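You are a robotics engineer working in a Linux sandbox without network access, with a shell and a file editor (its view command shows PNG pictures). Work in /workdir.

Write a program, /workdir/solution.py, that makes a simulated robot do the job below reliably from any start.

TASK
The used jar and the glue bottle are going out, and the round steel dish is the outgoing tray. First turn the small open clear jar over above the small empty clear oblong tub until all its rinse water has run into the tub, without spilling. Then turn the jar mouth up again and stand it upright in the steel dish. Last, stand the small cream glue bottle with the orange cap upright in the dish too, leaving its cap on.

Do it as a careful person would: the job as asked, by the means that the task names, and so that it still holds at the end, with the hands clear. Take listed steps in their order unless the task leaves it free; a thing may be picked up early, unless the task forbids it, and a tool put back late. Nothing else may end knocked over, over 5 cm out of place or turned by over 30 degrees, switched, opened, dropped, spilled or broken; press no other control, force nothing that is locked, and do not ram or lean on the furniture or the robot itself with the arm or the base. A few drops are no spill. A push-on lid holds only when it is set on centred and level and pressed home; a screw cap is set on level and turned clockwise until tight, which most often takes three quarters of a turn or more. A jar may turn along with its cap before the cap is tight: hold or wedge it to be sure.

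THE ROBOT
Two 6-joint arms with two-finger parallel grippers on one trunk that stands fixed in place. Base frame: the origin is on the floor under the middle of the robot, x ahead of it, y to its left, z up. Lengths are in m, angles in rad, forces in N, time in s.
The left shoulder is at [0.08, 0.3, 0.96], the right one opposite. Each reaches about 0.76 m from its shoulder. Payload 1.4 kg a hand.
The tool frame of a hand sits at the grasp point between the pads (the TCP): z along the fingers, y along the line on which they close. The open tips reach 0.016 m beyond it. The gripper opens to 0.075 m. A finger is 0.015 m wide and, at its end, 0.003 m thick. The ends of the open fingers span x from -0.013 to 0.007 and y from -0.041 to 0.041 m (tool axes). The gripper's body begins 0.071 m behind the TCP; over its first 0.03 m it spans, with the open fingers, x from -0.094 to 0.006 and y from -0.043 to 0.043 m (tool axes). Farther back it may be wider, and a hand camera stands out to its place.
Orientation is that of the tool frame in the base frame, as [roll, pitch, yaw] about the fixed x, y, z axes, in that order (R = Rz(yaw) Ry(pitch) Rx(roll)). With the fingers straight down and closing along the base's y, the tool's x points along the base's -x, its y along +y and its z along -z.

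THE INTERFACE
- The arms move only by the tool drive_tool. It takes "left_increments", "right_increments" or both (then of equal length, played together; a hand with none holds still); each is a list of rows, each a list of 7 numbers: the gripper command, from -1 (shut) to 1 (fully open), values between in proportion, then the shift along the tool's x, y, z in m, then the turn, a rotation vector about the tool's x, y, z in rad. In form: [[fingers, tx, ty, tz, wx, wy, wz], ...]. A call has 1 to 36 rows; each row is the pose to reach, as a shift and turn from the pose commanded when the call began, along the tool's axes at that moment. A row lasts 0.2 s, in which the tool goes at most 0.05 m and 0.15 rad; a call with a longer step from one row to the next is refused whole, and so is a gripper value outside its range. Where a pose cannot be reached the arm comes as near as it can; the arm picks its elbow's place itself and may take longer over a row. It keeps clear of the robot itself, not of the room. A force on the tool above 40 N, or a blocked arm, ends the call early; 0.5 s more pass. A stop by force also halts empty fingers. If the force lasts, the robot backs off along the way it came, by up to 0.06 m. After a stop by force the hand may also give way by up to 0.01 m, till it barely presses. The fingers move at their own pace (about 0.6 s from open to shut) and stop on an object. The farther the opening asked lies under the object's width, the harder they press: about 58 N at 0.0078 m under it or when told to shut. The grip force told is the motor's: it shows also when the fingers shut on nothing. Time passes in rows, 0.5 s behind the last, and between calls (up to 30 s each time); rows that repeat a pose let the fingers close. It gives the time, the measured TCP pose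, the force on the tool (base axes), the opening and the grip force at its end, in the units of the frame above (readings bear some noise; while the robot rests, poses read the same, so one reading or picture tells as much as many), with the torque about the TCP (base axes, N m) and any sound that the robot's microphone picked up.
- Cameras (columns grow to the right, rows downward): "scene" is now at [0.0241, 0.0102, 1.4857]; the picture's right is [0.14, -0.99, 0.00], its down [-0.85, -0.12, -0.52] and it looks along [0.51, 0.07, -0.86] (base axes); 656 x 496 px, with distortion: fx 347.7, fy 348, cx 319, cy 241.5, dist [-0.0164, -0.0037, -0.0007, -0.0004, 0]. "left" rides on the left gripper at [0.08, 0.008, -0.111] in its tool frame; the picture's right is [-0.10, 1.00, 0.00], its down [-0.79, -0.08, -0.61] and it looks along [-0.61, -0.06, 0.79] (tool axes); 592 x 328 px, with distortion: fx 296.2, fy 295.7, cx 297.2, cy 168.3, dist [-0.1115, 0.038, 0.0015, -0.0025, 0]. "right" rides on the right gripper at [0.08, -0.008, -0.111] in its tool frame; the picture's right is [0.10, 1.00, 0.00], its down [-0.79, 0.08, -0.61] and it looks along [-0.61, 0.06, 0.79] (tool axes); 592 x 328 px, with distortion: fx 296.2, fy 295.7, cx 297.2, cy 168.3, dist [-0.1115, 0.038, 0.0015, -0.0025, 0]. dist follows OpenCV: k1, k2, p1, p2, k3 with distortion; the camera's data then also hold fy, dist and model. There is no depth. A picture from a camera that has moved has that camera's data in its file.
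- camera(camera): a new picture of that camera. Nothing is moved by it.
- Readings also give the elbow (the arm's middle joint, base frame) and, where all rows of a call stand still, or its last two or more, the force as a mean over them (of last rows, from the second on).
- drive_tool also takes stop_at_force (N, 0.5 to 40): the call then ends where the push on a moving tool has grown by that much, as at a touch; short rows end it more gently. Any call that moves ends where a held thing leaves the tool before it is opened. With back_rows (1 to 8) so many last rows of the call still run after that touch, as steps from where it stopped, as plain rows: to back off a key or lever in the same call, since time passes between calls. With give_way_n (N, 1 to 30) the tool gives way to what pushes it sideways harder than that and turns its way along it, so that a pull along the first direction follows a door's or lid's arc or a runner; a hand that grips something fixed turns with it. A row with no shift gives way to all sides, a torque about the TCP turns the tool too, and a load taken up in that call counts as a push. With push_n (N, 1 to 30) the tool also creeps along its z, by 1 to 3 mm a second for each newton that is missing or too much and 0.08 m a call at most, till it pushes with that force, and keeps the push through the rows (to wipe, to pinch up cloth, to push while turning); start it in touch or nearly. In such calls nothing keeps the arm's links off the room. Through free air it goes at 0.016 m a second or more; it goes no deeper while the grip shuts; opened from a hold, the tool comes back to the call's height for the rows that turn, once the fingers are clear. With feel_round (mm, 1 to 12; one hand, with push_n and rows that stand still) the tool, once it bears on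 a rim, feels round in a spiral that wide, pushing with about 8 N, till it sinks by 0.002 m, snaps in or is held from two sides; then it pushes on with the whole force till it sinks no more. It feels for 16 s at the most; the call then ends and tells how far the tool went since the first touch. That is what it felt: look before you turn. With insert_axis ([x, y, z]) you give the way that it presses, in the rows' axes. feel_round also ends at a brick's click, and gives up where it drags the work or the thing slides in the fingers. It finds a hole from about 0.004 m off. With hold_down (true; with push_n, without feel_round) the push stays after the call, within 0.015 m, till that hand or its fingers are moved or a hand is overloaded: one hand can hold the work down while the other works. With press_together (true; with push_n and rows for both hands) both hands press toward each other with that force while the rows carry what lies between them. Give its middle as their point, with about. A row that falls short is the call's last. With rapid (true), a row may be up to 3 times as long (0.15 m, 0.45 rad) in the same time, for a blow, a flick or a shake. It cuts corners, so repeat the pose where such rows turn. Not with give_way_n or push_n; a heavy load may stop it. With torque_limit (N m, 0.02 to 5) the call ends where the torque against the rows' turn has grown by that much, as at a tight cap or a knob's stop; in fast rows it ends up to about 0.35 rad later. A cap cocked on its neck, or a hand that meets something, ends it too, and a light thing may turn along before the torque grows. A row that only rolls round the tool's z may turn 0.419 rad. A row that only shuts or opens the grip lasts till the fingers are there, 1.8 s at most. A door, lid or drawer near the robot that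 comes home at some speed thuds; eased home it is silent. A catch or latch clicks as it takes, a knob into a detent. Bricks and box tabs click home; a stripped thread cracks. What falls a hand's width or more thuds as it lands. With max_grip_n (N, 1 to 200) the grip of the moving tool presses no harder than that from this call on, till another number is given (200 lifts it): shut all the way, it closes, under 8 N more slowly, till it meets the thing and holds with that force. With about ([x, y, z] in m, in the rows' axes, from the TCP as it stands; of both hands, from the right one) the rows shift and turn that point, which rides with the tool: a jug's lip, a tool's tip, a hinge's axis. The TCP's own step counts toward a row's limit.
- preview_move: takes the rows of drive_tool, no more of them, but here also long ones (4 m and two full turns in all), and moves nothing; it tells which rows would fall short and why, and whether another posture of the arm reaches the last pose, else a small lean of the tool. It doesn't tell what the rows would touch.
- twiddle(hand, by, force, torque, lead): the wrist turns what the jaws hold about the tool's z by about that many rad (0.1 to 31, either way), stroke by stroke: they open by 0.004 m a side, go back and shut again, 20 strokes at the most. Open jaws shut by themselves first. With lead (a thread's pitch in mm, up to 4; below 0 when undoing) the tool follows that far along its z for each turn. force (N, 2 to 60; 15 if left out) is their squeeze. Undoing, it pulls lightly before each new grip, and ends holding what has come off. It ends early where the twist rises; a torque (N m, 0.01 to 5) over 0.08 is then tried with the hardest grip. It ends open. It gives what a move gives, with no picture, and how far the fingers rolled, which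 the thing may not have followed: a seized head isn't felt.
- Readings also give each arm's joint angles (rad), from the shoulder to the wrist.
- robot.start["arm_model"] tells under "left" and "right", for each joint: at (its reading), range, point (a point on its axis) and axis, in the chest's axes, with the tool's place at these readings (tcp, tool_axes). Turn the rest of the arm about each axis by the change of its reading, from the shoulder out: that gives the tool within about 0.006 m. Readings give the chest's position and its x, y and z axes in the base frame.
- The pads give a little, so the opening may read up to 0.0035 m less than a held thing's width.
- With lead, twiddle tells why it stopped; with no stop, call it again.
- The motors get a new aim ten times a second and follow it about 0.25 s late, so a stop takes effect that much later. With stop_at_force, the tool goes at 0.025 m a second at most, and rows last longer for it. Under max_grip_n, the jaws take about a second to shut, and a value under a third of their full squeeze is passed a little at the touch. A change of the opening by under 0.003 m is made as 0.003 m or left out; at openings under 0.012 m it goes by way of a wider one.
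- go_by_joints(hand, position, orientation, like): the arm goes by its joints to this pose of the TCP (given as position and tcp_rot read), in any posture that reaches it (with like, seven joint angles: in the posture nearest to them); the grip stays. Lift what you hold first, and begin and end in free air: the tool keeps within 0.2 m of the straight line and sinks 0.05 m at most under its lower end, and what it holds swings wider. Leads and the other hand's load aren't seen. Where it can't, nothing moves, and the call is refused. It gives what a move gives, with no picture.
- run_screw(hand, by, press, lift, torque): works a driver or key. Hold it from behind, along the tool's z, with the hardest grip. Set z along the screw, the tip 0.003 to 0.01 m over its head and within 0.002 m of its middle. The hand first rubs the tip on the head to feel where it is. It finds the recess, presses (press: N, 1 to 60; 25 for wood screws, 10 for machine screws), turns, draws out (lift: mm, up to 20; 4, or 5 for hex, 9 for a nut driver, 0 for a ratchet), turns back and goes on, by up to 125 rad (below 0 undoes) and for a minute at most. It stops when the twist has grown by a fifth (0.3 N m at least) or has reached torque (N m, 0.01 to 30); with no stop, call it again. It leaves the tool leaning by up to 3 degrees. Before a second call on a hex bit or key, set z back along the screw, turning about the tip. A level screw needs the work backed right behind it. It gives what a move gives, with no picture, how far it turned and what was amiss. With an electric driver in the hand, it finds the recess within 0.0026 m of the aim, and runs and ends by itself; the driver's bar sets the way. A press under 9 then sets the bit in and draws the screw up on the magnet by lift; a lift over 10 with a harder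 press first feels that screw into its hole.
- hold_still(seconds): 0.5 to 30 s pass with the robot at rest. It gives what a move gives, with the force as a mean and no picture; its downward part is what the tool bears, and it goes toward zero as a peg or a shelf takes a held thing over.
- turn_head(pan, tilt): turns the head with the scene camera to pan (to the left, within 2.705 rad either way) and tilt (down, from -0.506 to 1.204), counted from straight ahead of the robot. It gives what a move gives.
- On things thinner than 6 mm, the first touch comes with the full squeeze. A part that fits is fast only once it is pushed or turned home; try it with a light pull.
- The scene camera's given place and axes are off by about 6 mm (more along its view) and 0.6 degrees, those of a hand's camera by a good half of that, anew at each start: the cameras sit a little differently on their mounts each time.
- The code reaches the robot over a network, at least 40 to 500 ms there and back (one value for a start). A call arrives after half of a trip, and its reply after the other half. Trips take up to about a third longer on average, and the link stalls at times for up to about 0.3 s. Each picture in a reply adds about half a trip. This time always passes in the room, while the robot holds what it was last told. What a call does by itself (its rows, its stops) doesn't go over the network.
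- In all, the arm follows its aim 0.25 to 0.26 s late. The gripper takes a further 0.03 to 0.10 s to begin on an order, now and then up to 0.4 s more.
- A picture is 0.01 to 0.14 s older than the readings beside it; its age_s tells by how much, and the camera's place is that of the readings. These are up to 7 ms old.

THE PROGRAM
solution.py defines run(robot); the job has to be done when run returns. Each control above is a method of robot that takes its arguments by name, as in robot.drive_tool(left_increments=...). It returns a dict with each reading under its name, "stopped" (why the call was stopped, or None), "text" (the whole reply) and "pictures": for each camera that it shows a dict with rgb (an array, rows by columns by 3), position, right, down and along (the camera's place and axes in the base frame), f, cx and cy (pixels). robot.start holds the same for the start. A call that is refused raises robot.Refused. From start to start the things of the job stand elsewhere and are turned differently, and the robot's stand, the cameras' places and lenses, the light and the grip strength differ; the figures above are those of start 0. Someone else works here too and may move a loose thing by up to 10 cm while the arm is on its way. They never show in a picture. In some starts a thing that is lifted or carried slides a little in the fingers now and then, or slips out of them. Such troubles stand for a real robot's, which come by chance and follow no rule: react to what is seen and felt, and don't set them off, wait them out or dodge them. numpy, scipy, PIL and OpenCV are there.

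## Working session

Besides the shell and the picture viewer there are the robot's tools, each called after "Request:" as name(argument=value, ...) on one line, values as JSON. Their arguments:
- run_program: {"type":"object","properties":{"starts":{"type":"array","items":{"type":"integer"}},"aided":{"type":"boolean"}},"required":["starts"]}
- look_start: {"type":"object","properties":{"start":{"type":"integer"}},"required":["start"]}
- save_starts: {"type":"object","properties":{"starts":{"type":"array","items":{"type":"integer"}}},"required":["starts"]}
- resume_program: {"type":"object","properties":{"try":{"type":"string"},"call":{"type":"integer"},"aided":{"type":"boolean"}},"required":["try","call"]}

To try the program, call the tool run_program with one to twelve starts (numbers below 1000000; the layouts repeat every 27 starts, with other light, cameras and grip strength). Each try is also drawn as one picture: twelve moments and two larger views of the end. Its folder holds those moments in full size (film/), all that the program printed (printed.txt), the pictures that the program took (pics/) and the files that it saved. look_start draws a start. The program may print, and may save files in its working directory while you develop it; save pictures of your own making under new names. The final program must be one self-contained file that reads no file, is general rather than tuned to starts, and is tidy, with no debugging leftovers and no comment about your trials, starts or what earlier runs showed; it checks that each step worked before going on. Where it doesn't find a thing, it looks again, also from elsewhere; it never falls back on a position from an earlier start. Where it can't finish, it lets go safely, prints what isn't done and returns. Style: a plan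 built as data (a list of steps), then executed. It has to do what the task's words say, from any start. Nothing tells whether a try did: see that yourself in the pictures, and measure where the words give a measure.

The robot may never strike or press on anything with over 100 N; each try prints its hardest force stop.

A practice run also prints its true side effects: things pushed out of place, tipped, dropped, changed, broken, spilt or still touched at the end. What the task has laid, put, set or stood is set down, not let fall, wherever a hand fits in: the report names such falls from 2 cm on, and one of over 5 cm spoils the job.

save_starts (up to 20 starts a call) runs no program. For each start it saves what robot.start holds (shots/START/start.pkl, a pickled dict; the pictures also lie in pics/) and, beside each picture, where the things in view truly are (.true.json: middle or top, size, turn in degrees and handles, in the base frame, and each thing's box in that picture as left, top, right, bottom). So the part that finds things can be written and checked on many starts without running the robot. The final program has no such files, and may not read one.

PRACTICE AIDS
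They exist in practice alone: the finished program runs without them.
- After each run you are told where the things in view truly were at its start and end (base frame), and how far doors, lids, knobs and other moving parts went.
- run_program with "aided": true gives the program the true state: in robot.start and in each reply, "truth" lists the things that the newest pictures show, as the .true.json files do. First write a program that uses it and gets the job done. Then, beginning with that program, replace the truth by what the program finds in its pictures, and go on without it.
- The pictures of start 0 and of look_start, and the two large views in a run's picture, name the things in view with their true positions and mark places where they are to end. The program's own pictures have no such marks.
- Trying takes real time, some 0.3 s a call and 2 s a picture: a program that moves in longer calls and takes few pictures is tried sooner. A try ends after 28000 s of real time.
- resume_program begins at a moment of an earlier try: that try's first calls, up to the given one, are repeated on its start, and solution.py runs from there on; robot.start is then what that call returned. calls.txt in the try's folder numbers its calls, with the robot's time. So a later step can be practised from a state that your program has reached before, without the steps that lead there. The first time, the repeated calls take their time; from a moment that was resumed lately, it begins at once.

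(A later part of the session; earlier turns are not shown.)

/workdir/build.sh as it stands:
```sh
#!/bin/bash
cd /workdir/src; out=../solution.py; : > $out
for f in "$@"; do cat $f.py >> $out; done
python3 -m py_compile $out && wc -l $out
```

```bash
cd /workdir && ./build.sh a_head b_arm c_see c_shapes d_hand c_eyes e_plan f_job && cp solution.py final_v20.py && diff final_v19.py final_v20.py | grep -c '^>' ; cat runs/*/notes.txt runs/033*/printed.txt 2>/dev/null | grep -E "Trouble|stopped|sound|heard" | sed -E 's/[0-9]+//g' | cut -c1-130 | sort | uniq -c | sort -rn | head -30; ls runs/*/notes.txt | wc -l; grep -l "tilt [1-9][0-9]" runs/*/notes.txt
```

```text
1316 ../solution.py
11
     10 Trouble while trying to take the glue bottle: the bottle slid in the fingers
      8    * stopped  stopped in row  (left hand): the held thing left the tool; the commanded pose is now the measured one
      7 Trouble while trying to empty the jar into the tub: no free way for the arm
      6 Trouble while trying to empty the jar into the tub: pretended
      5 Trouble while trying to take the jar: the jar is no longer where it was
      5 Trouble while trying to empty the jar into the tub: the tub is out of reach for pouring
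      4 Trouble while trying to take the jar: the hand camera does not find the jar
      4 Trouble while trying to take the jar: stopped in row  (left hand): the held thing left the tool; the commanded pose is now the mea
      4 Trouble while trying to take the glue bottle: the hand does not settle over the bottle
      4 Trouble while trying to take the glue bottle: the bottle is no longer where it was
      4 Trouble while trying to recover: the arm did not arrive (stopped in row  (left hand): the force on the tool passed its limit at  N
      4 Trouble while trying to empty the jar into the tub: the tub is no longer where it was
      4    * stopped  stopped in row  (left hand): the force on the tool passed its limit at  N (the readings are from after the stop); th
      3 Trouble while trying to take the jar: the jar slid in the fingers
      3 Trouble while trying to stand the jar in the dish: the dish has been moved
      3 Trouble while trying to stand the glue bottle in the dish: the hand does not settle over the dish
      3 Trouble while trying to empty the jar into the tub: the place is out of reach
      3    * stopped  stopped in row  (left hand): the held thing left the tool; the commanded pose is now the measured one | time: . left
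      2 trouble: the arm did not arrive (stopped in row  (left hand): the held thing left the tool; the commanded pose is now the measured
      2 Trouble while trying to take the jar: the jar has been moved
      2 Trouble while trying to take the jar: the arm did not arrive (stopped in row  (left hand): the held thing left the tool; the comma
      2 Trouble while trying to take the glue bottle: the dish has been moved
      2 Trouble while trying to stand the jar in the dish: the dish is no longer where it was
      2 Trouble while trying to stand the jar in the dish: the arm did not arrive (it fell short)
      2 Trouble while trying to empty the jar into the tub: the tub has been moved
      2    *   heard: thud
      1 Trouble while trying to take the jar: the hand does not settle over the jar
      1 Trouble while trying to take the jar: something holds the arm back
      1 Trouble while trying to take the glue bottle: the hand camera does not find the bottle
      1 Trouble while trying to take the glue bottle: stopped in row  (left hand): the held thing left the tool; the commanded pose is now
99
runs/010_start10/notes.txt
runs/010_start12/notes.txt
runs/013_start2/notes.txt
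runs/015_start17/notes.txt
```

```bash
cd /workdir && for f in $(grep -lE "left the tool|thud|tilt [1-9][0-9]" runs/*/notes.txt); do echo "== $f"; grep -E "left the tool|thud|tilt [1-9]|Done|Not done" $f | cut -c1-150 | head -6; done
```

```text
== runs/010_start10/notes.txt
   * moved silica gel jar [0.583 0.017 0.863] -> [ 0.38  -0.008  0.802] tilt 56 call 31
   * stopped 31 stopped in row 14 (left hand): the held thing left the tool; the commanded pose is now the measured one | time: 56.3 left_position: [0
   *  31 heard: thud
trouble: the arm did not arrive (stopped in row 14 (left hand): the held thing left the tool; the commanded pose is now the measured one)
   * stopped 32 stopped in row 1 (left hand): the held thing left the tool; the commanded pose is now the measured one | time: 57.1 left_position: [0.
== runs/010_start12/notes.txt
   * moved silica gel jar [0.354 0.111 0.798] -> [0.34  0.117 0.801] tilt 10 call 91
   * moved silica gel jar [0.343 0.116 0.8  ] -> [0.337 0.119 0.802] tilt 14 call 97
   * moved silica gel jar [0.339 0.117 0.801] -> [0.342 0.116 0.8  ] tilt 7 call 103
== runs/010_start9/notes.txt
   * stopped 14 stopped in row 8 (left hand): the held thing left the tool; the commanded pose is now the measured one | time: 16.6 left_position: [0.
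trouble: the arm did not arrive (stopped in row 8 (left hand): the held thing left the tool; the commanded pose is now the measured one)
== runs/013_start2/notes.txt
  swept 32 miss [ 1  0 21] tilt 142
  swept 38 miss [ -3   0 -17] tilt 48
Done: the jar is emptied and stands in the dish with the glue bottle.
== runs/014_start14/notes.txt
   * stopped 16 stopped in row 10 (left hand): the held thing left the tool; the commanded pose is now the measured one
Trouble while trying to take the jar: the arm did not arrive (stopped in row 10 (left hand): the held thing left the tool; the commanded pose is now t
Done: the jar is emptied and stands in the dish with the glue bottle.
== runs/015_start13/notes.txt
   * stopped 21 stopped in row 8 (left hand): the held thing left the tool; the commanded pose is now the measured one
Trouble while trying to take the jar: the arm did not arrive (stopped in row 8 (left hand): the held thing left the tool; the commanded pose is now th
Done: the jar is emptied and stands in the dish with the glue bottle.
== runs/015_start17/notes.txt
   * moved tub [ 0.615 -0.046  0.77 ] -> [ 0.617 -0.034  0.781] tilt 20 call 25
Not done: empty the jar into the tub; stand the jar in the dish; take the glue bottle; stand the glue bottle in the dish; draw the hand back
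== runs/017_start18/notes.txt
   * stopped 17 stopped in row 8 (left hand): the held thing left the tool; the commanded pose is now the measured one
Trouble while trying to take the jar: stopped in row 8 (left hand): the held thing left the tool; the commanded pose is now the measured one
Done: the jar is emptied and stands in the dish with the glue bottle.
== runs/017_start25/notes.txt
   * stopped 24 stopped in row 30 (left hand): the held thing left the tool; the commanded pose is now the measured one
   *  24 heard: thud
Trouble while trying to empty the jar into the tub: stopped in row 30 (left hand): the held thing left the tool; the commanded pose is now the measure
Not done: empty the jar into the tub; stand the jar in the dish; take the glue bottle; stand the glue bottle in the dish; draw the hand back
== runs/019_start115/notes.txt
   * stopped 71 stopped in row 9 (left hand): the held thing left the tool; the commanded pose is now the measured one
Trouble while trying to take the glue bottle: stopped in row 9 (left hand): the held thing left the tool; the commanded pose is now the measured one
Done: the jar is emptied and stands in the dish with the glue bottle.
== runs/020_start116/notes.txt
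   * stopped 18 stopped in row 8 (left hand): the held thing left the tool; the commanded pose is now the measured one
Trouble while trying to take the jar: stopped in row 8 (left hand): the held thing left the tool; the commanded pose is now the measured one
Done: the jar is emptied and stands in the dish with the glue bottle.
== runs/025_start127/notes.txt
   * stopped 17 stopped in row 11 (left hand): the held thing left the tool; the commanded pose is now the measured one
Trouble while trying to take the jar: stopped in row 11 (left hand): the held thing left the tool; the commanded pose is now the measured one
Done: the jar is emptied and stands in the dish with the glue bottle.
== runs/027_start167/notes.txt
   * stopped 25 stopped in row 9 (left hand): the held thing left the tool; the commanded pose is now the measured one
Trouble while trying to take the jar: stopped in row 9 (left hand): the held thing left the tool; the commanded pose is now the measured one
Done: the jar is emptied and stands in the dish with the glue bottle.
```

Request:
run_program(starts=[1009,1010,1011,1012,1040,1014,1015,1016,1017])

```text
start 1009: the program ran to its end; ended at 158 s after 96 calls; force stops 0; side effects: none; picture: runs/036_start1009/film.png
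truly, at the start (base frame, m): silica gel jar middle [0.509, 0.22, 0.784], turned 138.0 degrees; dry box middle [0.538, -0.003, 0.77], turned 64.0 degrees; nut dish top [0.337, 0.004, 0.754], turned 86.0 degrees; small glue bottle middle [0.395, 0.138, 0.795], turned 14.0 degrees; near blue lid flap middle [0.452, -0.363, 0.841], turned to 222.0 degrees (shut 0.0, open 222.0); duct tape roll middle [0.4, -0.278, 0.824], turned 0.0 degrees; white gauge strip middle [0.418, -0.397, 0.741], its own corners [[0.382, -0.425, 0.74], [0.463, -0.389, 0.74], [0.454, -0.369, 0.74], [0.373, -0.405, 0.74]], 100% lying open; glue bottle cap middle [0.395, 0.138, 0.842], turned 14.0 degrees; grey note card middle [0.383, -0.238, 0.842], its own corners [[0.318, -0.217, 0.745], [0.442, -0.207, 0.744], [0.447, -0.253, 0.939], [0.323, -0.263, 0.94]], 27% lying open; big laptop s key middle [0.454, -0.55, 0.76], slid to -0.0 (shut 0.0, open 0.002); clear tool box middle [0.448, -0.232, 0.805], turned -90.0 degrees; parts leaflet middle [0.443, -0.203, 0.849], its own corners [[0.311, -0.185, 0.744], [0.511, -0.293, 0.744], [0.514, -0.294, 0.954], [0.311, -0.175, 0.954]], 5% lying open; rail oil can middle [0.582, -0.242, 0.859], turned 0.0 degrees; big laptop space key middle [0.419, -0.618, 0.76], slid to -0.0 (shut 0.0, open 0.002); bubble mailer middle [0.443, -0.158, 0.894], its own corners [[0.344, -0.165, 0.744], [0.542, -0.165, 0.744], [0.542, -0.165, 1.044], [0.344, -0.165, 1.044]], 3% lying open; fuse case middle [0.555, -0.244, 0.774], turned -90.0 degrees
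truly, at the end (base frame, m): silica gel jar middle [0.326, -0.015, 0.798], turned 104.0 degrees; dry box middle [0.538, -0.003, 0.77], turned 64.0 degrees; nut dish top [0.337, 0.004, 0.754], turned 86.0 degrees; small glue bottle middle [0.356, 0.042, 0.809], turned 4.0 degrees; near blue lid flap middle [0.452, -0.363, 0.841], turned to 222.0 degrees (shut 0.0, open 222.0); duct tape roll middle [0.4, -0.278, 0.824], turned 0.0 degrees; white gauge strip middle [0.418, -0.397, 0.741], its own corners [[0.382, -0.425, 0.74], [0.463, -0.389, 0.74], [0.454, -0.369, 0.74], [0.373, -0.405, 0.74]], 100% lying open; grey note card middle [0.383, -0.238, 0.842], its own corners [[0.318, -0.217, 0.745], [0.442, -0.207, 0.744], [0.447, -0.253, 0.939], [0.323, -0.263, 0.94]], 27% lying open; big laptop s key middle [0.454, -0.55, 0.76], slid to -0.0 (shut 0.0, open 0.002); clear tool box middle [0.448, -0.232, 0.805], turned -90.0 degrees; parts leaflet middle [0.443, -0.203, 0.849], its own corners [[0.311, -0.185, 0.744], [0.511, -0.293, 0.744], [0.514, -0.294, 0.954], [0.311, -0.175, 0.954]], 5% lying open; big laptop space key middle [0.419, -0.618, 0.76], slid to -0.0 (shut 0.0, open 0.002); bubble mailer middle [0.443, -0.158, 0.894], its own corners [[0.344, -0.165, 0.744], [0.542, -0.165, 0.744], [0.542, -0.165, 1.044], [0.344, -0.165, 1.044]], 3% lying open; glue bottle cap middle [0.356, 0.042, 0.856], turned 4.0 degrees; big laptop middle [0.43, -0.663, 0.751], turned -89.0 degrees; rear blue lid flap middle [0.444, -0.125, 0.83], turned to 258.0 degrees (shut 0.0, open 258.0)
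truly, parts that move: near blue lid flap turns from 0 (shut) to 222 (open) degrees: 222 at the start, 222 to 222 on the way, 222 at the end; big laptop s key slides from 0 (shut) to 2 (open) mm: -0 at the start, -0 to -0 on the way, -0 at the end; big laptop space key slides from 0 (shut) to 2 (open) mm: -0 at the start, -0 to -0 on the way, -0 at the end; rear blue lid flap turns from 0 (shut) to 258 (open) degrees: 258 at the start, 258 to 258 on the way, 258 at the end; small printer start button slides from 0 (shut) to 2 (open) mm: -0 at the start, -0 to -0 on the way, -0 at the end; small printer head slides from -90 (shut) to 20 (open) mm: 0 at the start, 0 to 0 on the way, 0 at the end
Done: the jar is emptied and stands in the dish with the glue bottle.

start 1010: the program ran to its end; ended at 155 s after 95 calls; force stops 0; side effects: none; picture: runs/036_start1010/film.png
truly, at the start (base frame, m): silica gel jar middle [0.438, 0.143, 0.784], turned 107.0 degrees; dry box middle [0.606, -0.011, 0.77], turned -147.0 degrees; nut dish top [0.389, 0.004, 0.754], turned 88.0 degrees; small glue bottle middle [0.347, 0.198, 0.795], turned 121.0 degrees; glue bottle cap middle [0.347, 0.198, 0.842], turned 121.0 degrees; grey note card middle [0.433, -0.287, 0.841], its own corners [[0.368, -0.266, 0.746], [0.492, -0.255, 0.744], [0.498, -0.303, 0.938], [0.374, -0.313, 0.94]], 28% lying open; duct tape roll middle [0.45, -0.328, 0.824], turned 0.0 degrees; parts leaflet middle [0.493, -0.253, 0.849], its own corners [[0.361, -0.235, 0.744], [0.561, -0.343, 0.744], [0.564, -0.344, 0.954], [0.361, -0.225, 0.954]], 5% lying open; bubble mailer middle [0.493, -0.208, 0.894], its own corners [[0.394, -0.215, 0.744], [0.592, -0.215, 0.744],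 [0.592, -0.215, 1.044], [0.394, -0.215, 1.044]], 3% lying open; clear tool box middle [0.498, -0.282, 0.805], turned -90.0 degrees; near blue lid flap middle [0.502, -0.413, 0.841], turned to 222.0 degrees (shut 0.0, open 222.0); rear blue lid flap middle [0.494, -0.175, 0.83], turned to 258.0 degrees (shut 0.0, open 258.0); white gauge strip middle [0.468, -0.447, 0.741], its own corners [[0.432, -0.475, 0.74], [0.513, -0.439, 0.74], [0.504, -0.419, 0.74], [0.423, -0.455, 0.74]], 100% lying open; steel parts dish middle [0.389, 0.004, 0.761], turned 88.0 degrees; nozzle pack middle [0.678, 0.128, 0.749], turned -8.0 degrees; big laptop s key middle [0.504, -0.6, 0.76], slid to -0.0 (shut 0.0, open 0.002)
truly, at the end (base frame, m): silica gel jar middle [0.373, -0.017, 0.798], turned 86.0 degrees; dry box middle [0.606, -0.011, 0.77], turned -147.0 degrees; nut dish top [0.389, 0.004, 0.754], turned 88.0 degrees; small glue bottle middle [0.41, 0.033, 0.809], turned 96.0 degrees; grey note card middle [0.433, -0.287, 0.841], its own corners [[0.368, -0.266, 0.746], [0.492, -0.255, 0.744], [0.498, -0.303, 0.938], [0.374, -0.313, 0.94]], 28% lying open; duct tape roll middle [0.45, -0.328, 0.824], turned 0.0 degrees; parts leaflet middle [0.493, -0.253, 0.849], its own corners [[0.361, -0.235, 0.744], [0.561, -0.343, 0.744], [0.564, -0.344, 0.954], [0.361, -0.225, 0.954]], 5% lying open; bubble mailer middle [0.493, -0.208, 0.894], its own corners [[0.394, -0.215, 0.744], [0.592, -0.215, 0.744], [0.592, -0.215, 1.044], [0.394, -0.215, 1.044]], 3% lying open; clear tool box middle [0.498, -0.282, 0.805], turned -90.0 degrees; near blue lid flap middle [0.502, -0.413, 0.841], turned to 222.0 degrees (shut 0.0, open 222.0); rear blue lid flap middle [0.494, -0.175, 0.83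], turned to 258.0 degrees (shut 0.0, open 258.0); white gauge strip middle [0.468, -0.447, 0.741], its own corners [[0.432, -0.475, 0.74], [0.513, -0.439, 0.74], [0.504, -0.419, 0.74], [0.423, -0.455, 0.74]], 100% lying open; glue bottle cap middle [0.41, 0.033, 0.856], turned 96.0 degrees; steel parts dish middle [0.389, 0.004, 0.761], turned 88.0 degrees; big laptop s key middle [0.504, -0.6, 0.76], slid to -0.0 (shut 0.0, open 0.002); nozzle pack middle [0.678, 0.128, 0.749], turned -8.0 degrees
truly, parts that move: near blue lid flap turns from 0 (shut) to 222 (open) degrees: 222 at the start, 222 to 222 on the way, 222 at the end; rear blue lid flap turns from 0 (shut) to 258 (open) degrees: 258 at the start, 258 to 258 on the way, 258 at the end; big laptop s key slides from 0 (shut) to 2 (open) mm: -0 at the start, -0 to -0 on the way, -0 at the end; small printer start button slides from 0 (shut) to 2 (open) mm: -0 at the start, -0 to -0 on the way, -0 at the end; small printer arm slides from 6 (shut) to -130 (open) mm: -0 at the start, -0 to -0 on the way, -0 at the end; small printer head slides from -90 (shut) to 20 (open) mm: 0 at the start, 0 to 0 on the way, 0 at the end
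Done: the jar is emptied and stands in the dish with the glue bottle.

start 1011: the program ran to its end; ended at 191 s after 105 calls; force stops 0; side effects: none; picture: runs/036_start1011/film.png
truly, at the start (base frame, m): silica gel jar middle [0.553, 0.192, 0.784], turned 81.0 degrees; dry box middle [0.558, -0.005, 0.77], turned -88.0 degrees; nut dish top [0.374, 0.099, 0.754], turned 169.0 degrees; small glue bottle middle [0.37, 0.216, 0.795], turned -180.0 degrees; glue bottle cap middle [0.37, 0.216, 0.842], turned -180.0 degrees; grey note card middle [0.435, -0.236, 0.841], its own corners [[0.369, -0.213, 0.746], [0.493, -0.201, 0.744], [0.5, -0.253, 0.937], [0.376, -0.264, 0.939]], 30% lying open; duct tape roll middle [0.45, -0.278, 0.824], turned 0.0 degrees; parts leaflet middle [0.493, -0.203, 0.849], its own corners [[0.361, -0.185, 0.744], [0.561, -0.293, 0.744], [0.564, -0.294, 0.954], [0.361, -0.175, 0.954]], 5% lying open; bubble mailer middle [0.493, -0.158, 0.894], its own corners [[0.394, -0.165, 0.744], [0.592, -0.165, 0.744], [0.592, -0.165, 1.044], [0.394, -0.165, 1.044]], 3% lying open; clear tool box middle [0.498, -0.232, 0.805], turned -90.0 degrees; rear blue lid flap middle [0.494, -0.125, 0.83], turned to 258.0 degrees (shut 0.0, open 258.0); near blue lid flap middle [0.502, -0.363, 0.841], turned to 222.0 degrees (shut 0.0, open 222.0); steel parts dish middle [0.374, 0.099, 0.761], turned 169.0 degrees; white gauge strip middle [0.468, -0.397, 0.741], its own corners [[0.432, -0.425, 0.74], [0.513, -0.389, 0.74], [0.504, -0.369, 0.74], [0.423, -0.405, 0.74]], 100% lying open; nozzle pack middle [0.678, 0.178, 0.749], turned -8.0 degrees; big laptop escape key middle [0.554, -0.499, 0.76], slid to -0.0 (shut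 0.0, open 0.002)
truly, at the end (base frame, m): silica gel jar middle [0.391, 0.118, 0.798], turned -150.0 degrees; dry box middle [0.558, -0.005, 0.77], turned -88.0 degrees; nut dish top [0.374, 0.099, 0.754], turned 169.0 degrees; small glue bottle middle [0.355, 0.076, 0.809], turned -31.0 degrees; grey note card middle [0.435, -0.236, 0.841], its own corners [[0.369, -0.213, 0.746], [0.493, -0.201, 0.744], [0.5, -0.253, 0.937], [0.376, -0.264, 0.939]], 30% lying open; duct tape roll middle [0.45, -0.278, 0.824], turned 0.0 degrees; parts leaflet middle [0.493, -0.203, 0.849], its own corners [[0.361, -0.185, 0.744], [0.561, -0.293, 0.744], [0.564, -0.294, 0.954], [0.361, -0.175, 0.954]], 5% lying open; bubble mailer middle [0.493, -0.158, 0.894], its own corners [[0.394, -0.165, 0.744], [0.592, -0.165, 0.744], [0.592, -0.165, 1.044], [0.394, -0.165, 1.044]], 3% lying open; clear tool box middle [0.498, -0.232, 0.805], turned -90.0 degrees; rear blue lid flap middle [0.494, -0.125, 0.83], turned to 258.0 degrees (shut 0.0, open 258.0); near blue lid flap middle [0.502, -0.363, 0.841], turned to 222.0 degrees (shut 0.0, open 222.0); glue bottle cap middle [0.355, 0.076, 0.856], turned -31.0 degrees; white gauge strip middle [0.468, -0.397, 0.741], its own corners [[0.432, -0.425, 0.74], [0.513, -0.389, 0.74], [0.504, -0.369, 0.74], [0.423, -0.405, 0.74]], 100% lying open; steel parts dish middle [0.374, 0.099, 0.761], turned 169.0 degrees; nozzle pack middle [0.678, 0.178, 0.749], turned -8.0 degrees; big laptop s key middle [0.504, -0.55, 0.76], slid to -0.0 (shut 0.0, open 0.002)
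truly, parts that move: rear blue lid flap turns from 0 (shut) to 258 (open) degrees: 258 at the start, 258 to 258 on the way, 258 at the end; near blue lid flap turns from 0 (shut) to 222 (open) degrees: 222 at the start, 222 to 222 on the way, 222 at the end; big laptop escape key slides from 0 (shut) to 2 (open) mm: -0 at the start, -0 to -0 on the way, -0 at the end; big laptop s key slides from 0 (shut) to 2 (open) mm: -0 at the start, -0 to -0 on the way, -0 at the end; small printer start button slides from 0 (shut) to 2 (open) mm: -0 at the start, -0 to -0 on the way, -0 at the end; small printer arm slides from 6 (shut) to -130 (open) mm: -0 at the start, -0 to -0 on the way, -0 at the end; small printer head slides from -90 (shut) to 20 (open) mm: 0 at the start, 0 to 0 on the way, 0 at the end
Done: the jar is emptied and stands in the dish with the glue bottle.

start 1012: the program ran to its end; ended at 160 s after 89 calls; force stops 0; side effects: bead jar tipped; spilled 21 ml or g; something was spilt; picture: runs/036_start1012/film.png
truly, at the start (base frame, m): silica gel jar middle [0.589, 0.139, 0.784], turned -13.0 degrees; dry box middle [0.667, -0.037, 0.77], turned 142.0 degrees; nut dish top [0.482, 0.001, 0.754], turned 180.0 degrees; small glue bottle middle [0.413, 0.165, 0.795], turned -131.0 degrees; glue bottle cap middle [0.413, 0.165, 0.842], turned -131.0 degrees; grey note card middle [0.483, -0.288, 0.842], its own corners [[0.418, -0.267, 0.745], [0.542, -0.257, 0.744], [0.547, -0.303, 0.939], [0.423, -0.313, 0.94]], 27% lying open; duct tape roll middle [0.5, -0.328, 0.824], turned 0.0 degrees; parts leaflet middle [0.543, -0.253, 0.849], its own corners [[0.411, -0.235, 0.744], [0.611, -0.343, 0.744], [0.614,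 -0.344, 0.954], [0.411, -0.225, 0.954]], 5% lying open; bubble mailer middle [0.543, -0.208, 0.894], its own corners [[0.444, -0.215, 0.744], [0.642, -0.215, 0.744], [0.642, -0.215, 1.044], [0.444, -0.215, 1.044]], 3% lying open; clear tool box middle [0.548, -0.282, 0.805], turned -90.0 degrees; near blue lid flap middle [0.552, -0.413, 0.841], turned to 222.0 degrees (shut 0.0, open 222.0); rear blue lid flap middle [0.544, -0.175, 0.83], turned to 258.0 degrees (shut 0.0, open 258.0); white gauge strip middle [0.518, -0.447, 0.741], its own corners [[0.482, -0.475, 0.74], [0.563, -0.439, 0.74], [0.554, -0.419, 0.74], [0.473, -0.455, 0.74]], 100% lying open; steel parts dish middle [0.482, 0.001, 0.761], turned 180.0 degrees; nozzle pack middle [0.728, 0.128, 0.749], turned -8.0 degrees; big laptop escape key middle [0.604, -0.549, 0.76], slid to -0.0 (shut 0.0, open 0.002)
truly, at the end (base frame, m): silica gel jar middle [0.537, 0.173, 0.772], turned 94.0 degrees; dry box middle [0.667, -0.037, 0.77], turned 142.0 degrees; nut dish top [0.482, 0.001, 0.754], turned 180.0 degrees; small glue bottle middle [0.413, 0.165, 0.795], turned -131.0 degrees; glue bottle cap middle [0.413, 0.165, 0.842], turned -131.0 degrees; grey note card middle [0.483, -0.288, 0.842], its own corners [[0.418, -0.267, 0.745], [0.542, -0.257, 0.744], [0.547, -0.303, 0.939], [0.423, -0.313, 0.94]], 27% lying open; duct tape roll middle [0.5, -0.328, 0.824], turned 0.0 degrees; parts leaflet middle [0.543, -0.253, 0.849], its own corners [[0.411, -0.235, 0.744], [0.611, -0.343, 0.744], [0.614, -0.344, 0.954], [0.411, -0.225, 0.954]], 5% lying open; bubble mailer middle [0.543, -0.208, 0.894], its own corners [[0.444, -0.215, 0.744], [0.642, -0.215, 0.744], [0.642, -0.215, 1.044], [0.444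, -0.215, 1.044]], 3% lying open; clear tool box middle [0.548, -0.282, 0.805], turned -90.0 degrees; near blue lid flap middle [0.552, -0.413, 0.841], turned to 222.0 degrees (shut 0.0, open 222.0); rear blue lid flap middle [0.544, -0.175, 0.83], turned to 258.0 degrees (shut 0.0, open 258.0); white gauge strip middle [0.518, -0.447, 0.741], its own corners [[0.482, -0.475, 0.74], [0.563, -0.439, 0.74], [0.554, -0.419, 0.74], [0.473, -0.455, 0.74]], 100% lying open; steel parts dish middle [0.482, 0.001, 0.761], turned 180.0 degrees; big laptop escape key middle [0.604, -0.549, 0.76], slid to -0.0 (shut 0.0, open 0.002); big laptop s key middle [0.554, -0.6, 0.76], slid to -0.0 (shut 0.0, open 0.002)
truly, parts that move: near blue lid flap turns from 0 (shut) to 222 (open) degrees: 222 at the start, 222 to 222 on the way, 222 at the end; rear blue lid flap turns from 0 (shut) to 258 (open) degrees: 258 at the start, 258 to 258 on the way, 258 at the end; big laptop escape key slides from 0 (shut) to 2 (open) mm: -0 at the start, -0 to -0 on the way, -0 at the end; big laptop s key slides from 0 (shut) to 2 (open) mm: -0 at the start, -0 to -0 on the way, -0 at the end
Trouble while trying to empty the jar into the tub: stopped in row 6 (left hand): the held thing left the tool; the commanded pose is now the measured one
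Trouble while trying to empty the jar into the tub: the jar is no longer where it was
Trouble while trying to empty the jar into the tub: the jar is no longer where it was
Trouble while trying to empty the jar into the tub: the jar is no longer where it was
Trouble while trying to empty the jar into the tub: the jar is no longer where it was
Trouble while trying to empty the jar into the tub: the jar is no longer where it was
Not done: empty the jar into the tub; stand the jar in the dish; take the glue bottle; stand the glue bottle in the dish

start 1040: the program ran to its end; ended at 174 s after 102 calls; force stops 0; side effects: none; picture: runs/036_start1040/film.png
truly, at the start (base frame, m): silica gel jar middle [0.582, 0.155, 0.784], turned 9.0 degrees; dry box middle [0.59, -0.052, 0.77], turned -80.0 degrees; nut dish top [0.433, -0.004, 0.754], turned -85.0 degrees; small glue bottle middle [0.353, 0.175, 0.795], turned -132.0 degrees; grey note card middle [0.434, -0.286, 0.841], its own corners [[0.368, -0.263, 0.746], [0.493, -0.252, 0.744], [0.499, -0.303, 0.937], [0.375, -0.314, 0.939]], 30% lying open; glue bottle cap middle [0.353, 0.175, 0.842], turned -132.0 degrees; duct tape roll middle [0.45, -0.328, 0.824], turned 0.0 degrees; parts leaflet middle [0.493, -0.253, 0.849], its own corners [[0.361, -0.235, 0.744], [0.561, -0.343, 0.744], [0.564, -0.344, 0.954], [0.361, -0.225, 0.954]], 5% lying open; bubble mailer middle [0.493, -0.208, 0.894], its own corners [[0.394, -0.215, 0.744], [0.592, -0.215, 0.744], [0.592, -0.215, 1.044], [0.394, -0.215, 1.044]], 3% lying open; clear tool box middle [0.498, -0.282, 0.805], turned -90.0 degrees; near blue lid flap middle [0.502, -0.413, 0.841], turned to 222.0 degrees (shut 0.0, open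 222.0); rear blue lid flap middle [0.494, -0.175, 0.83], turned to 258.0 degrees (shut 0.0, open 258.0); white gauge strip middle [0.468, -0.447, 0.741], its own corners [[0.432, -0.475, 0.74], [0.513, -0.439, 0.74], [0.504, -0.419, 0.74], [0.423, -0.455, 0.74]], 100% lying open; steel parts dish middle [0.433, -0.004, 0.761], turned -85.0 degrees; nozzle pack middle [0.678, 0.128, 0.749], turned -8.0 degrees; big laptop escape key middle [0.554, -0.549, 0.76], slid to -0.0 (shut 0.0, open 0.002)
truly, at the end (base frame, m): silica gel jar middle [0.419, -0.024, 0.798], turned -38.0 degrees; dry box middle [0.59, -0.052, 0.77], turned -80.0 degrees; nut dish top [0.433, -0.004, 0.754], turned -85.0 degrees; small glue bottle middle [0.455, 0.027, 0.809], turned 46.0 degrees; grey note card middle [0.434, -0.286, 0.841], its own corners [[0.368, -0.263, 0.746], [0.493, -0.252, 0.744], [0.499, -0.303, 0.937], [0.375, -0.314, 0.939]], 30% lying open; duct tape roll middle [0.45, -0.328, 0.824], turned 0.0 degrees; parts leaflet middle [0.493, -0.253, 0.849], its own corners [[0.361, -0.235, 0.744], [0.561, -0.343, 0.744], [0.564, -0.344, 0.954], [0.361, -0.225, 0.954]], 5% lying open; bubble mailer middle [0.493, -0.208, 0.894], its own corners [[0.394, -0.215, 0.744], [0.592, -0.215, 0.744], [0.592, -0.215, 1.044], [0.394, -0.215, 1.044]], 3% lying open; clear tool box middle [0.498, -0.282, 0.805], turned -90.0 degrees; near blue lid flap middle [0.502, -0.413, 0.841], turned to 222.0 degrees (shut 0.0, open 222.0); rear blue lid flap middle [0.494, -0.175, 0.83], turned to 258.0 degrees (shut 0.0, open 258.0); white gauge strip middle [0.468, -0.447, 0.741], its own corners [[0.432, -0.475, 0.74], [0.513, -0.439, 0.74], [0.504, -0.419, 0.74], [0.423, -0.455, 0.74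]], 100% lying open; glue bottle cap middle [0.455, 0.027, 0.856], turned 46.0 degrees; steel parts dish middle [0.433, -0.004, 0.761], turned -85.0 degrees; big laptop escape key middle [0.554, -0.549, 0.76], slid to -0.0 (shut 0.0, open 0.002); big laptop s key middle [0.504, -0.6, 0.76], slid to -0.0 (shut 0.0, open 0.002)
truly, parts that move: near blue lid flap turns from 0 (shut) to 222 (open) degrees: 222 at the start, 222 to 222 on the way, 222 at the end; rear blue lid flap turns from 0 (shut) to 258 (open) degrees: 258 at the start, 258 to 258 on the way, 258 at the end; big laptop escape key slides from 0 (shut) to 2 (open) mm: -0 at the start, -0 to -0 on the way, -0 at the end; small printer start button slides from 0 (shut) to 2 (open) mm: -0 at the start, -0 to -0 on the way, -0 at the end; small printer arm slides from 6 (shut) to -130 (open) mm: -0 at the start, -0 to -0 on the way, -0 at the end; small printer head slides from -90 (shut) to 20 (open) mm: 0 at the start, 0 to 0 on the way, 0 at the end; big laptop s key slides from 0 (shut) to 2 (open) mm: -0 at the start, -0 to -0 on the way, -0 at the end
Done: the jar is emptied and stands in the dish with the glue bottle.

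start 1014: the program ran to its end; ended at 161 s after 97 calls; force stops 0; side effects: none; picture: runs/036_start1014/film.png
truly, at the start (base frame, m): silica gel jar middle [0.536, 0.174, 0.784], turned 164.0 degrees; dry box middle [0.597, -0.01, 0.77], turned -86.0 degrees; nut dish top [0.442, 0.008, 0.754], turned 9.0 degrees; small glue bottle middle [0.326, 0.248, 0.795], turned 105.0 degrees; glue bottle cap middle [0.326, 0.248, 0.842], turned 105.0 degrees; grey note card middle [0.434, -0.234, 0.84], its own corners [[0.368, -0.21, 0.746], [0.492, -0.197, 0.745], [0.499, -0.253, 0.936], [0.375, -0.265, 0.938]], 32% lying open; duct tape roll middle [0.45, -0.278, 0.824], turned 0.0 degrees; parts leaflet middle [0.493, -0.203, 0.849], its own corners [[0.361, -0.185, 0.744], [0.561, -0.293, 0.744], [0.565, -0.294, 0.954], [0.361, -0.175, 0.954]], 6% lying open; bubble mailer middle [0.493, -0.158, 0.894], its own corners [[0.394, -0.165, 0.744], [0.592, -0.165, 0.744], [0.592, -0.165, 1.044], [0.394, -0.165, 1.044]], 3% lying open; clear tool box middle [0.498, -0.232, 0.805], turned -90.0 degrees; rear blue lid flap middle [0.494, -0.125, 0.83], turned to 258.0 degrees (shut 0.0, open 258.0); near blue lid flap middle [0.502, -0.363, 0.841], turned to 222.0 degrees (shut 0.0, open 222.0); white gauge strip middle [0.468, -0.397, 0.741], its own corners [[0.432, -0.425, 0.74], [0.513, -0.389, 0.74], [0.504, -0.369, 0.74], [0.423, -0.405, 0.74]], 100% lying open; steel parts dish middle [0.442, 0.008, 0.761], turned 9.0 degrees; fuse case middle [0.605, -0.244, 0.774], turned -90.0 degrees; nozzle pack middle [0.678, 0.178, 0.749], turned -8.0 degrees
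truly, at the end (base frame, m): silica gel jar middle [0.454, 0.03, 0.798], turned 145.0 degrees; dry box middle [0.597, -0.01, 0.77], turned -86.0 degrees; nut dish top [0.442, 0.008, 0.754], turned 9.0 degrees; small glue bottle middle [0.426, -0.023, 0.809], turned -76.0 degrees; grey note card middle [0.434, -0.234, 0.84], its own corners [[0.368, -0.21, 0.746], [0.492, -0.197, 0.745], [0.499, -0.253, 0.936], [0.375, -0.265, 0.938]], 32% lying open; duct tape roll middle [0.45, -0.278, 0.824], turned 0.0 degrees; parts leaflet middle [0.493, -0.203, 0.849], its own corners [[0.361, -0.185, 0.744], [0.561, -0.293, 0.744], [0.565, -0.294, 0.954], [0.361, -0.175, 0.954]], 6% lying open; bubble mailer middle [0.493, -0.158, 0.894], its own corners [[0.394, -0.165, 0.744], [0.592, -0.165, 0.744], [0.592, -0.165, 1.044], [0.394, -0.165, 1.044]], 3% lying open; clear tool box middle [0.498, -0.232, 0.805], turned -90.0 degrees; rear blue lid flap middle [0.494, -0.125, 0.83], turned to 258.0 degrees (shut 0.0, open 258.0); near blue lid flap middle [0.502, -0.363, 0.841], turned to 222.0 degrees (shut 0.0, open 222.0); glue bottle cap middle [0.426, -0.023, 0.856], turned -76.0 degrees; white gauge strip middle [0.468, -0.397, 0.741], its own corners [[0.432, -0.425, 0.74], [0.513, -0.389, 0.74], [0.504, -0.369, 0.74], [0.423, -0.405, 0.74]], 100% lying open; steel parts dish middle [0.442, 0.008, 0.761], turned 9.0 degrees; nozzle pack middle [0.678, 0.178, 0.749], turned -8.0 degrees; big laptop escape key middle [0.554, -0.499, 0.76], slid to -0.0 (shut 0.0, open 0.002)
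truly, parts that move: rear blue lid flap turns from 0 (shut) to 258 (open) degrees: 258 at the start, 258 to 258 on the way, 258 at the end; near blue lid flap turns from 0 (shut) to 222 (open) degrees: 222 at the start, 222 to 222 on the way, 222 at the end; small printer start button slides from 0 (shut) to 2 (open) mm: -0 at the start, -0 to -0 on the way, -0 at the end; small printer arm slides from 6 (shut) to -130 (open) mm: -0 at the start, -0 to -0 on the way, -0 at the end; small printer head slides from -90 (shut) to 20 (open) mm: 0 at the start, 0 to 0 on the way, 0 at the end; big laptop escape key slides from 0 (shut) to 2 (open) mm: -0 at the start, -0 to -0 on the way, -0 at the end; big laptop s key slides from 0 (shut) to 2 (open) mm: -0 at the start, -0 to -0 on the way, -0 at the end
Done: the jar is emptied and stands in the dish with the glue bottle.

start 1015: the program ran to its end; ended at 174 s after 97 calls; force stops 0; side effects: none; picture: runs/036_start1015/film.png
truly, at the start (base frame, m): silica gel jar middle [0.428, 0.191, 0.784], turned 0.0 degrees; dry box middle [0.527, -0.028, 0.77], turned 92.0 degrees; nut dish top [0.364, -0.025, 0.754], turned 174.0 degrees; small glue bottle middle [0.5, 0.111, 0.795], turned -139.0 degrees; grey note card middle [0.434, -0.235, 0.84], its own corners [[0.368, -0.211, 0.746], [0.492, -0.199, 0.745], [0.499, -0.253, 0.937], [0.375, -0.265, 0.938]], 31% lying open; duct tape roll middle [0.45, -0.278, 0.824], turned 0.0 degrees; parts leaflet middle [0.493, -0.203, 0.849], its own corners [[0.361, -0.185, 0.744], [0.561, -0.293, 0.744], [0.565, -0.294, 0.954], [0.361, -0.175, 0.954]], 5% lying open; bubble mailer middle [0.493, -0.158, 0.894], its own corners [[0.394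, -0.165, 0.744], [0.592, -0.165, 0.744], [0.592, -0.165, 1.044], [0.394, -0.165, 1.044]], 3% lying open; glue bottle cap middle [0.5, 0.111, 0.842], turned -139.0 degrees; clear tool box middle [0.498, -0.232, 0.805], turned -90.0 degrees; near blue lid flap middle [0.502, -0.363, 0.841], turned to 222.0 degrees (shut 0.0, open 222.0); rear blue lid flap middle [0.494, -0.125, 0.83], turned to 258.0 degrees (shut 0.0, open 258.0); white gauge strip middle [0.468, -0.397, 0.741], its own corners [[0.432, -0.425, 0.74], [0.513, -0.389, 0.74], [0.504, -0.369, 0.74], [0.423, -0.405, 0.74]], 100% lying open; steel parts dish middle [0.364, -0.025, 0.761], turned 174.0 degrees; fuse case middle [0.605, -0.244, 0.774], turned -90.0 degrees; nozzle pack middle [0.678, 0.178, 0.749], turned -8.0 degrees
truly, at the end (base frame, m): silica gel jar middle [0.351, -0.044, 0.798], turned 180.0 degrees; dry box middle [0.527, -0.028, 0.77], turned 92.0 degrees; nut dish top [0.364, -0.025, 0.754], turned 174.0 degrees; small glue bottle middle [0.385, 0.003, 0.809], turned -173.0 degrees; grey note card middle [0.434, -0.235, 0.84], its own corners [[0.368, -0.211, 0.746], [0.492, -0.199, 0.745], [0.499, -0.253, 0.937], [0.375, -0.265, 0.938]], 31% lying open; duct tape roll middle [0.45, -0.278, 0.824], turned 0.0 degrees; parts leaflet middle [0.493, -0.203, 0.849], its own corners [[0.361, -0.185, 0.744], [0.561, -0.293, 0.744], [0.565, -0.294, 0.954], [0.361, -0.175, 0.954]], 6% lying open; bubble mailer middle [0.493, -0.158, 0.894], its own corners [[0.394, -0.165, 0.744], [0.592, -0.165, 0.744], [0.592, -0.165, 1.044], [0.394, -0.165, 1.044]], 3% lying open; clear tool box middle [0.498, -0.232, 0.805], turned -90.0 degrees; near blue lid flap middle [0.502, -0.363, 0.841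], turned to 222.0 degrees (shut 0.0, open 222.0); rear blue lid flap middle [0.494, -0.125, 0.83], turned to 258.0 degrees (shut 0.0, open 258.0); white gauge strip middle [0.468, -0.397, 0.741], its own corners [[0.432, -0.425, 0.74], [0.513, -0.389, 0.74], [0.504, -0.369, 0.74], [0.423, -0.405, 0.74]], 100% lying open; glue bottle cap middle [0.385, 0.003, 0.856], turned -173.0 degrees; steel parts dish middle [0.364, -0.025, 0.761], turned 174.0 degrees; nozzle pack middle [0.678, 0.178, 0.749], turned -8.0 degrees; big laptop escape key middle [0.554, -0.499, 0.76], slid to -0.0 (shut 0.0, open 0.002)
truly, parts that move: near blue lid flap turns from 0 (shut) to 222 (open) degrees: 222 at the start, 222 to 222 on the way, 222 at the end; rear blue lid flap turns from 0 (shut) to 258 (open) degrees: 258 at the start, 258 to 258 on the way, 258 at the end; small printer start button slides from 0 (shut) to 2 (open) mm: -0 at the start, -0 to -0 on the way, -0 at the end; small printer head slides from -90 (shut) to 20 (open) mm: 0 at the start, 0 to 0 on the way, 0 at the end; big laptop escape key slides from 0 (shut) to 2 (open) mm: -0 at the start, -0 to -0 on the way, -0 at the end; big laptop s key slides from 0 (shut) to 2 (open) mm: -0 at the start, -0 to -0 on the way, -0 at the end
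Done: the jar is emptied and stands in the dish with the glue bottle.

start 1016: the program ran to its end; ended at 315 s after 161 calls; force stops 0; side effects: bead jar tipped; picture: runs/036_start1016/film.png
truly, at the start (base frame, m): silica gel jar middle [0.578, 0.135, 0.784], turned -78.0 degrees; dry box middle [0.615, -0.046, 0.77], turned -11.0 degrees; nut dish top [0.391, -0.057, 0.754], turned -10.0 degrees; small glue bottle middle [0.36, 0.124, 0.795], turned -163.0 degrees; grey note card middle [0.433, -0.287, 0.841], its own corners [[0.368, -0.266, 0.746], [0.492, -0.255, 0.744], [0.498, -0.303, 0.938], [0.374, -0.313, 0.939]], 28% lying open; duct tape roll middle [0.45, -0.328, 0.824], turned 0.0 degrees; glue bottle cap middle [0.36, 0.124, 0.842], turned -163.0 degrees; parts leaflet middle [0.493, -0.253, 0.849], its own corners [[0.361, -0.235, 0.744], [0.561, -0.343, 0.744], [0.564, -0.344, 0.954], [0.361, -0.225, 0.954]], 5% lying open; bubble mailer middle [0.493, -0.208, 0.894], its own corners [[0.394, -0.215, 0.744], [0.592, -0.215, 0.744], [0.592, -0.215, 1.044], [0.394, -0.215, 1.044]], 3% lying open; clear tool box middle [0.498, -0.282, 0.805], turned -90.0 degrees; near blue lid flap middle [0.502, -0.413, 0.841], turned to 222.0 degrees (shut 0.0, open 222.0); rear blue lid flap middle [0.494, -0.175, 0.83], turned to 258.0 degrees (shut 0.0, open 258.0); white gauge strip middle [0.468, -0.447, 0.741], its own corners [[0.432, -0.475, 0.74], [0.513, -0.439, 0.74], [0.504, -0.419, 0.74], [0.423, -0.455, 0.74]], 100% lying open; steel parts dish middle [0.391, -0.057, 0.761], turned -10.0 degrees; nozzle pack middle [0.678, 0.128, 0.749], turned -8.0 degrees; big laptop escape key middle [0.554, -0.549, 0.76], slid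 to -0.0 (shut 0.0, open 0.002)
truly, at the end (base frame, m): silica gel jar middle [0.606, 0.074, 0.772], turned 4.0 degrees; dry box middle [0.615, -0.046, 0.77], turned -11.0 degrees; nut dish top [0.391, -0.057, 0.754], turned -10.0 degrees; small glue bottle middle [0.36, 0.124, 0.795], turned -163.0 degrees; grey note card middle [0.433, -0.287, 0.841], its own corners [[0.368, -0.266, 0.746], [0.492, -0.255, 0.744], [0.498, -0.303, 0.938], [0.374, -0.313, 0.939]], 28% lying open; duct tape roll middle [0.45, -0.328, 0.824], turned 0.0 degrees; parts leaflet middle [0.493, -0.253, 0.849], its own corners [[0.361, -0.235, 0.744], [0.561, -0.343, 0.744], [0.564, -0.344, 0.954], [0.361, -0.225, 0.954]], 5% lying open; bubble mailer middle [0.493, -0.208, 0.894], its own corners [[0.394, -0.215, 0.744], [0.592, -0.215, 0.744], [0.592, -0.215, 1.044], [0.394, -0.215, 1.044]], 3% lying open; glue bottle cap middle [0.36, 0.124, 0.842], turned -163.0 degrees; clear tool box middle [0.498, -0.282, 0.805], turned -90.0 degrees; near blue lid flap middle [0.502, -0.413, 0.841], turned to 222.0 degrees (shut 0.0, open 222.0); rear blue lid flap middle [0.494, -0.175, 0.83], turned to 258.0 degrees (shut 0.0, open 258.0); white gauge strip middle [0.468, -0.447, 0.741], its own corners [[0.432, -0.475, 0.74], [0.513, -0.439, 0.74], [0.504, -0.419, 0.74], [0.423, -0.455, 0.74]], 100% lying open; steel parts dish middle [0.391, -0.057, 0.761], turned -10.0 degrees; big laptop escape key middle [0.554, -0.549, 0.76], slid to -0.0 (shut 0.0, open 0.002); big laptop s key middle [0.504, -0.6, 0.76], slid to -0.0 (shut 0.0, open 0.002)
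truly, parts that move: near blue lid flap turns from 0 (shut) to 222 (open) degrees: 222 at the start, 222 to 222 on the way, 222 at the end; rear blue lid flap turns from 0 (shut) to 258 (open) degrees: 258 at the start, 258 to 258 on the way, 258 at the end; big laptop escape key slides from 0 (shut) to 2 (open) mm: -0 at the start, -0 to -0 on the way, -0 at the end; small printer start button slides from 0 (shut) to 2 (open) mm: -0 at the start, -0 to -0 on the way, -0 at the end; small printer arm slides from 6 (shut) to -130 (open) mm: -0 at the start, -0 to -0 on the way, -0 at the end; small printer head slides from -90 (shut) to 20 (open) mm: 0 at the start, 0 to 0 on the way, 0 at the end; big laptop s key slides from 0 (shut) to 2 (open) mm: -0 at the start, -0 to -0 on the way, -0 at the end
Trouble while trying to stand the jar in the dish: stopped in row 1 (left hand): the held thing left the tool; the commanded pose is now the measured one
Trouble while trying to stand the jar in the dish: the jar is no longer where it was
Trouble while trying to stand the jar in the dish: the jar is not to be seen
Trouble while trying to stand the jar in the dish: the jar is not to be seen
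Trouble while trying to stand the jar in the dish: the jar is not to be seen
Trouble while trying to stand the jar in the dish: the jar is not to be seen
Not done: stand the jar in the dish; take the glue bottle; stand the glue bottle in the dish

start 1017: the program ran to its end; ended at 176 s after 97 calls; force stops 0; side effects: none; picture: runs/036_start1017/film.png
truly, at the start (base frame, m): silica gel jar middle [0.576, 0.152, 0.784], turned -125.0 degrees; dry box middle [0.606, -0.023, 0.77], turned -79.0 degrees; nut dish top [0.389, -0.051, 0.754], turned 20.0 degrees; small glue bottle middle [0.379, 0.091, 0.795], turned 96.0 degrees; grey note card middle [0.433, -0.286, 0.841], its own corners [[0.367, -0.263, 0.746], [0.491, -0.25, 0.744], [0.498, -0.303, 0.937], [0.374, -0.314, 0.939]], 30% lying open; duct tape roll middle [0.45, -0.328, 0.824], turned 0.0 degrees; parts leaflet middle [0.493, -0.253, 0.849], its own corners [[0.361, -0.235, 0.744], [0.561, -0.343, 0.744], [0.564, -0.344, 0.954], [0.361, -0.225, 0.954]], 5% lying open; bubble mailer middle [0.493, -0.208, 0.894], its own corners [[0.394, -0.215, 0.744], [0.592, -0.215, 0.744], [0.592, -0.215, 1.044], [0.394, -0.215, 1.044]], 3% lying open; glue bottle cap middle [0.379, 0.091, 0.842], turned 96.0 degrees; clear tool box middle [0.498, -0.282, 0.805], turned -90.0 degrees; near blue lid flap middle [0.502, -0.413, 0.841], turned to 222.0 degrees (shut 0.0, open 222.0); rear blue lid flap middle [0.494, -0.175, 0.83], turned to 258.0 degrees (shut 0.0, open 258.0); white gauge strip middle [0.468, -0.447, 0.741], its own corners [[0.432, -0.475, 0.74], [0.513, -0.439, 0.74], [0.504, -0.419, 0.74], [0.423, -0.455, 0.74]], 100% lying open; steel parts dish middle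 [0.389, -0.051, 0.761], turned 20.0 degrees; nozzle pack middle [0.678, 0.128, 0.749], turned -8.0 degrees; big laptop escape key middle [0.554, -0.549, 0.76], slid to -0.0 (shut 0.0, open 0.002)
truly, at the end (base frame, m): silica gel jar middle [0.378, -0.067, 0.798], turned -166.0 degrees; dry box middle [0.606, -0.023, 0.77], turned -79.0 degrees; nut dish top [0.389, -0.051, 0.754], turned 20.0 degrees; small glue bottle middle [0.414, -0.021, 0.809], turned 86.0 degrees; grey note card middle [0.433, -0.286, 0.841], its own corners [[0.367, -0.263, 0.746], [0.491, -0.25, 0.744], [0.498, -0.303, 0.937], [0.374, -0.314, 0.939]], 30% lying open; duct tape roll middle [0.45, -0.328, 0.824], turned 0.0 degrees; parts leaflet middle [0.493, -0.253, 0.849], its own corners [[0.361, -0.235, 0.744], [0.561, -0.343, 0.744], [0.564, -0.344, 0.954], [0.361, -0.225, 0.954]], 5% lying open; bubble mailer middle [0.493, -0.208, 0.894], its own corners [[0.394, -0.215, 0.744], [0.592, -0.215, 0.744], [0.592, -0.215, 1.044], [0.394, -0.215, 1.044]], 3% lying open; clear tool box middle [0.498, -0.282, 0.805], turned -90.0 degrees; near blue lid flap middle [0.502, -0.413, 0.841], turned to 222.0 degrees (shut 0.0, open 222.0); rear blue lid flap middle [0.494, -0.175, 0.83], turned to 258.0 degrees (shut 0.0, open 258.0); white gauge strip middle [0.468, -0.447, 0.741], its own corners [[0.432, -0.475, 0.74], [0.513, -0.439, 0.74], [0.504, -0.419, 0.74], [0.423, -0.455, 0.74]], 100% lying open; steel parts dish middle [0.389, -0.051, 0.761], turned 20.0 degrees; glue bottle cap middle [0.414, -0.021, 0.856], turned 86.0 degrees; big laptop escape key middle [0.554, -0.549, 0.76], slid to -0.0 (shut 0.0, open 0.002); big laptop s key middle [0.504, -0.6, 0.76], slid to -0.0 (shut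 0.0, open 0.002)
truly, parts that move: near blue lid flap turns from 0 (shut) to 222 (open) degrees: 222 at the start, 222 to 222 on the way, 222 at the end; rear blue lid flap turns from 0 (shut) to 258 (open) degrees: 258 at the start, 258 to 258 on the way, 258 at the end; big laptop escape key slides from 0 (shut) to 2 (open) mm: -0 at the start, -0 to -0 on the way, -0 at the end; small printer start button slides from 0 (shut) to 2 (open) mm: -0 at the start, -0 to -0 on the way, -0 at the end; small printer arm slides from 6 (shut) to -130 (open) mm: -0 at the start, -0 to -0 on the way, -0 at the end; small printer head slides from -90 (shut) to 20 (open) mm: 0 at the start, 0 to 0 on the way, 0 at the end; big laptop s key slides from 0 (shut) to 2 (open) mm: -0 at the start, -0 to -0 on the way, -0 at the end
Done: the jar is emptied and stands in the dish with the glue bottle.
```

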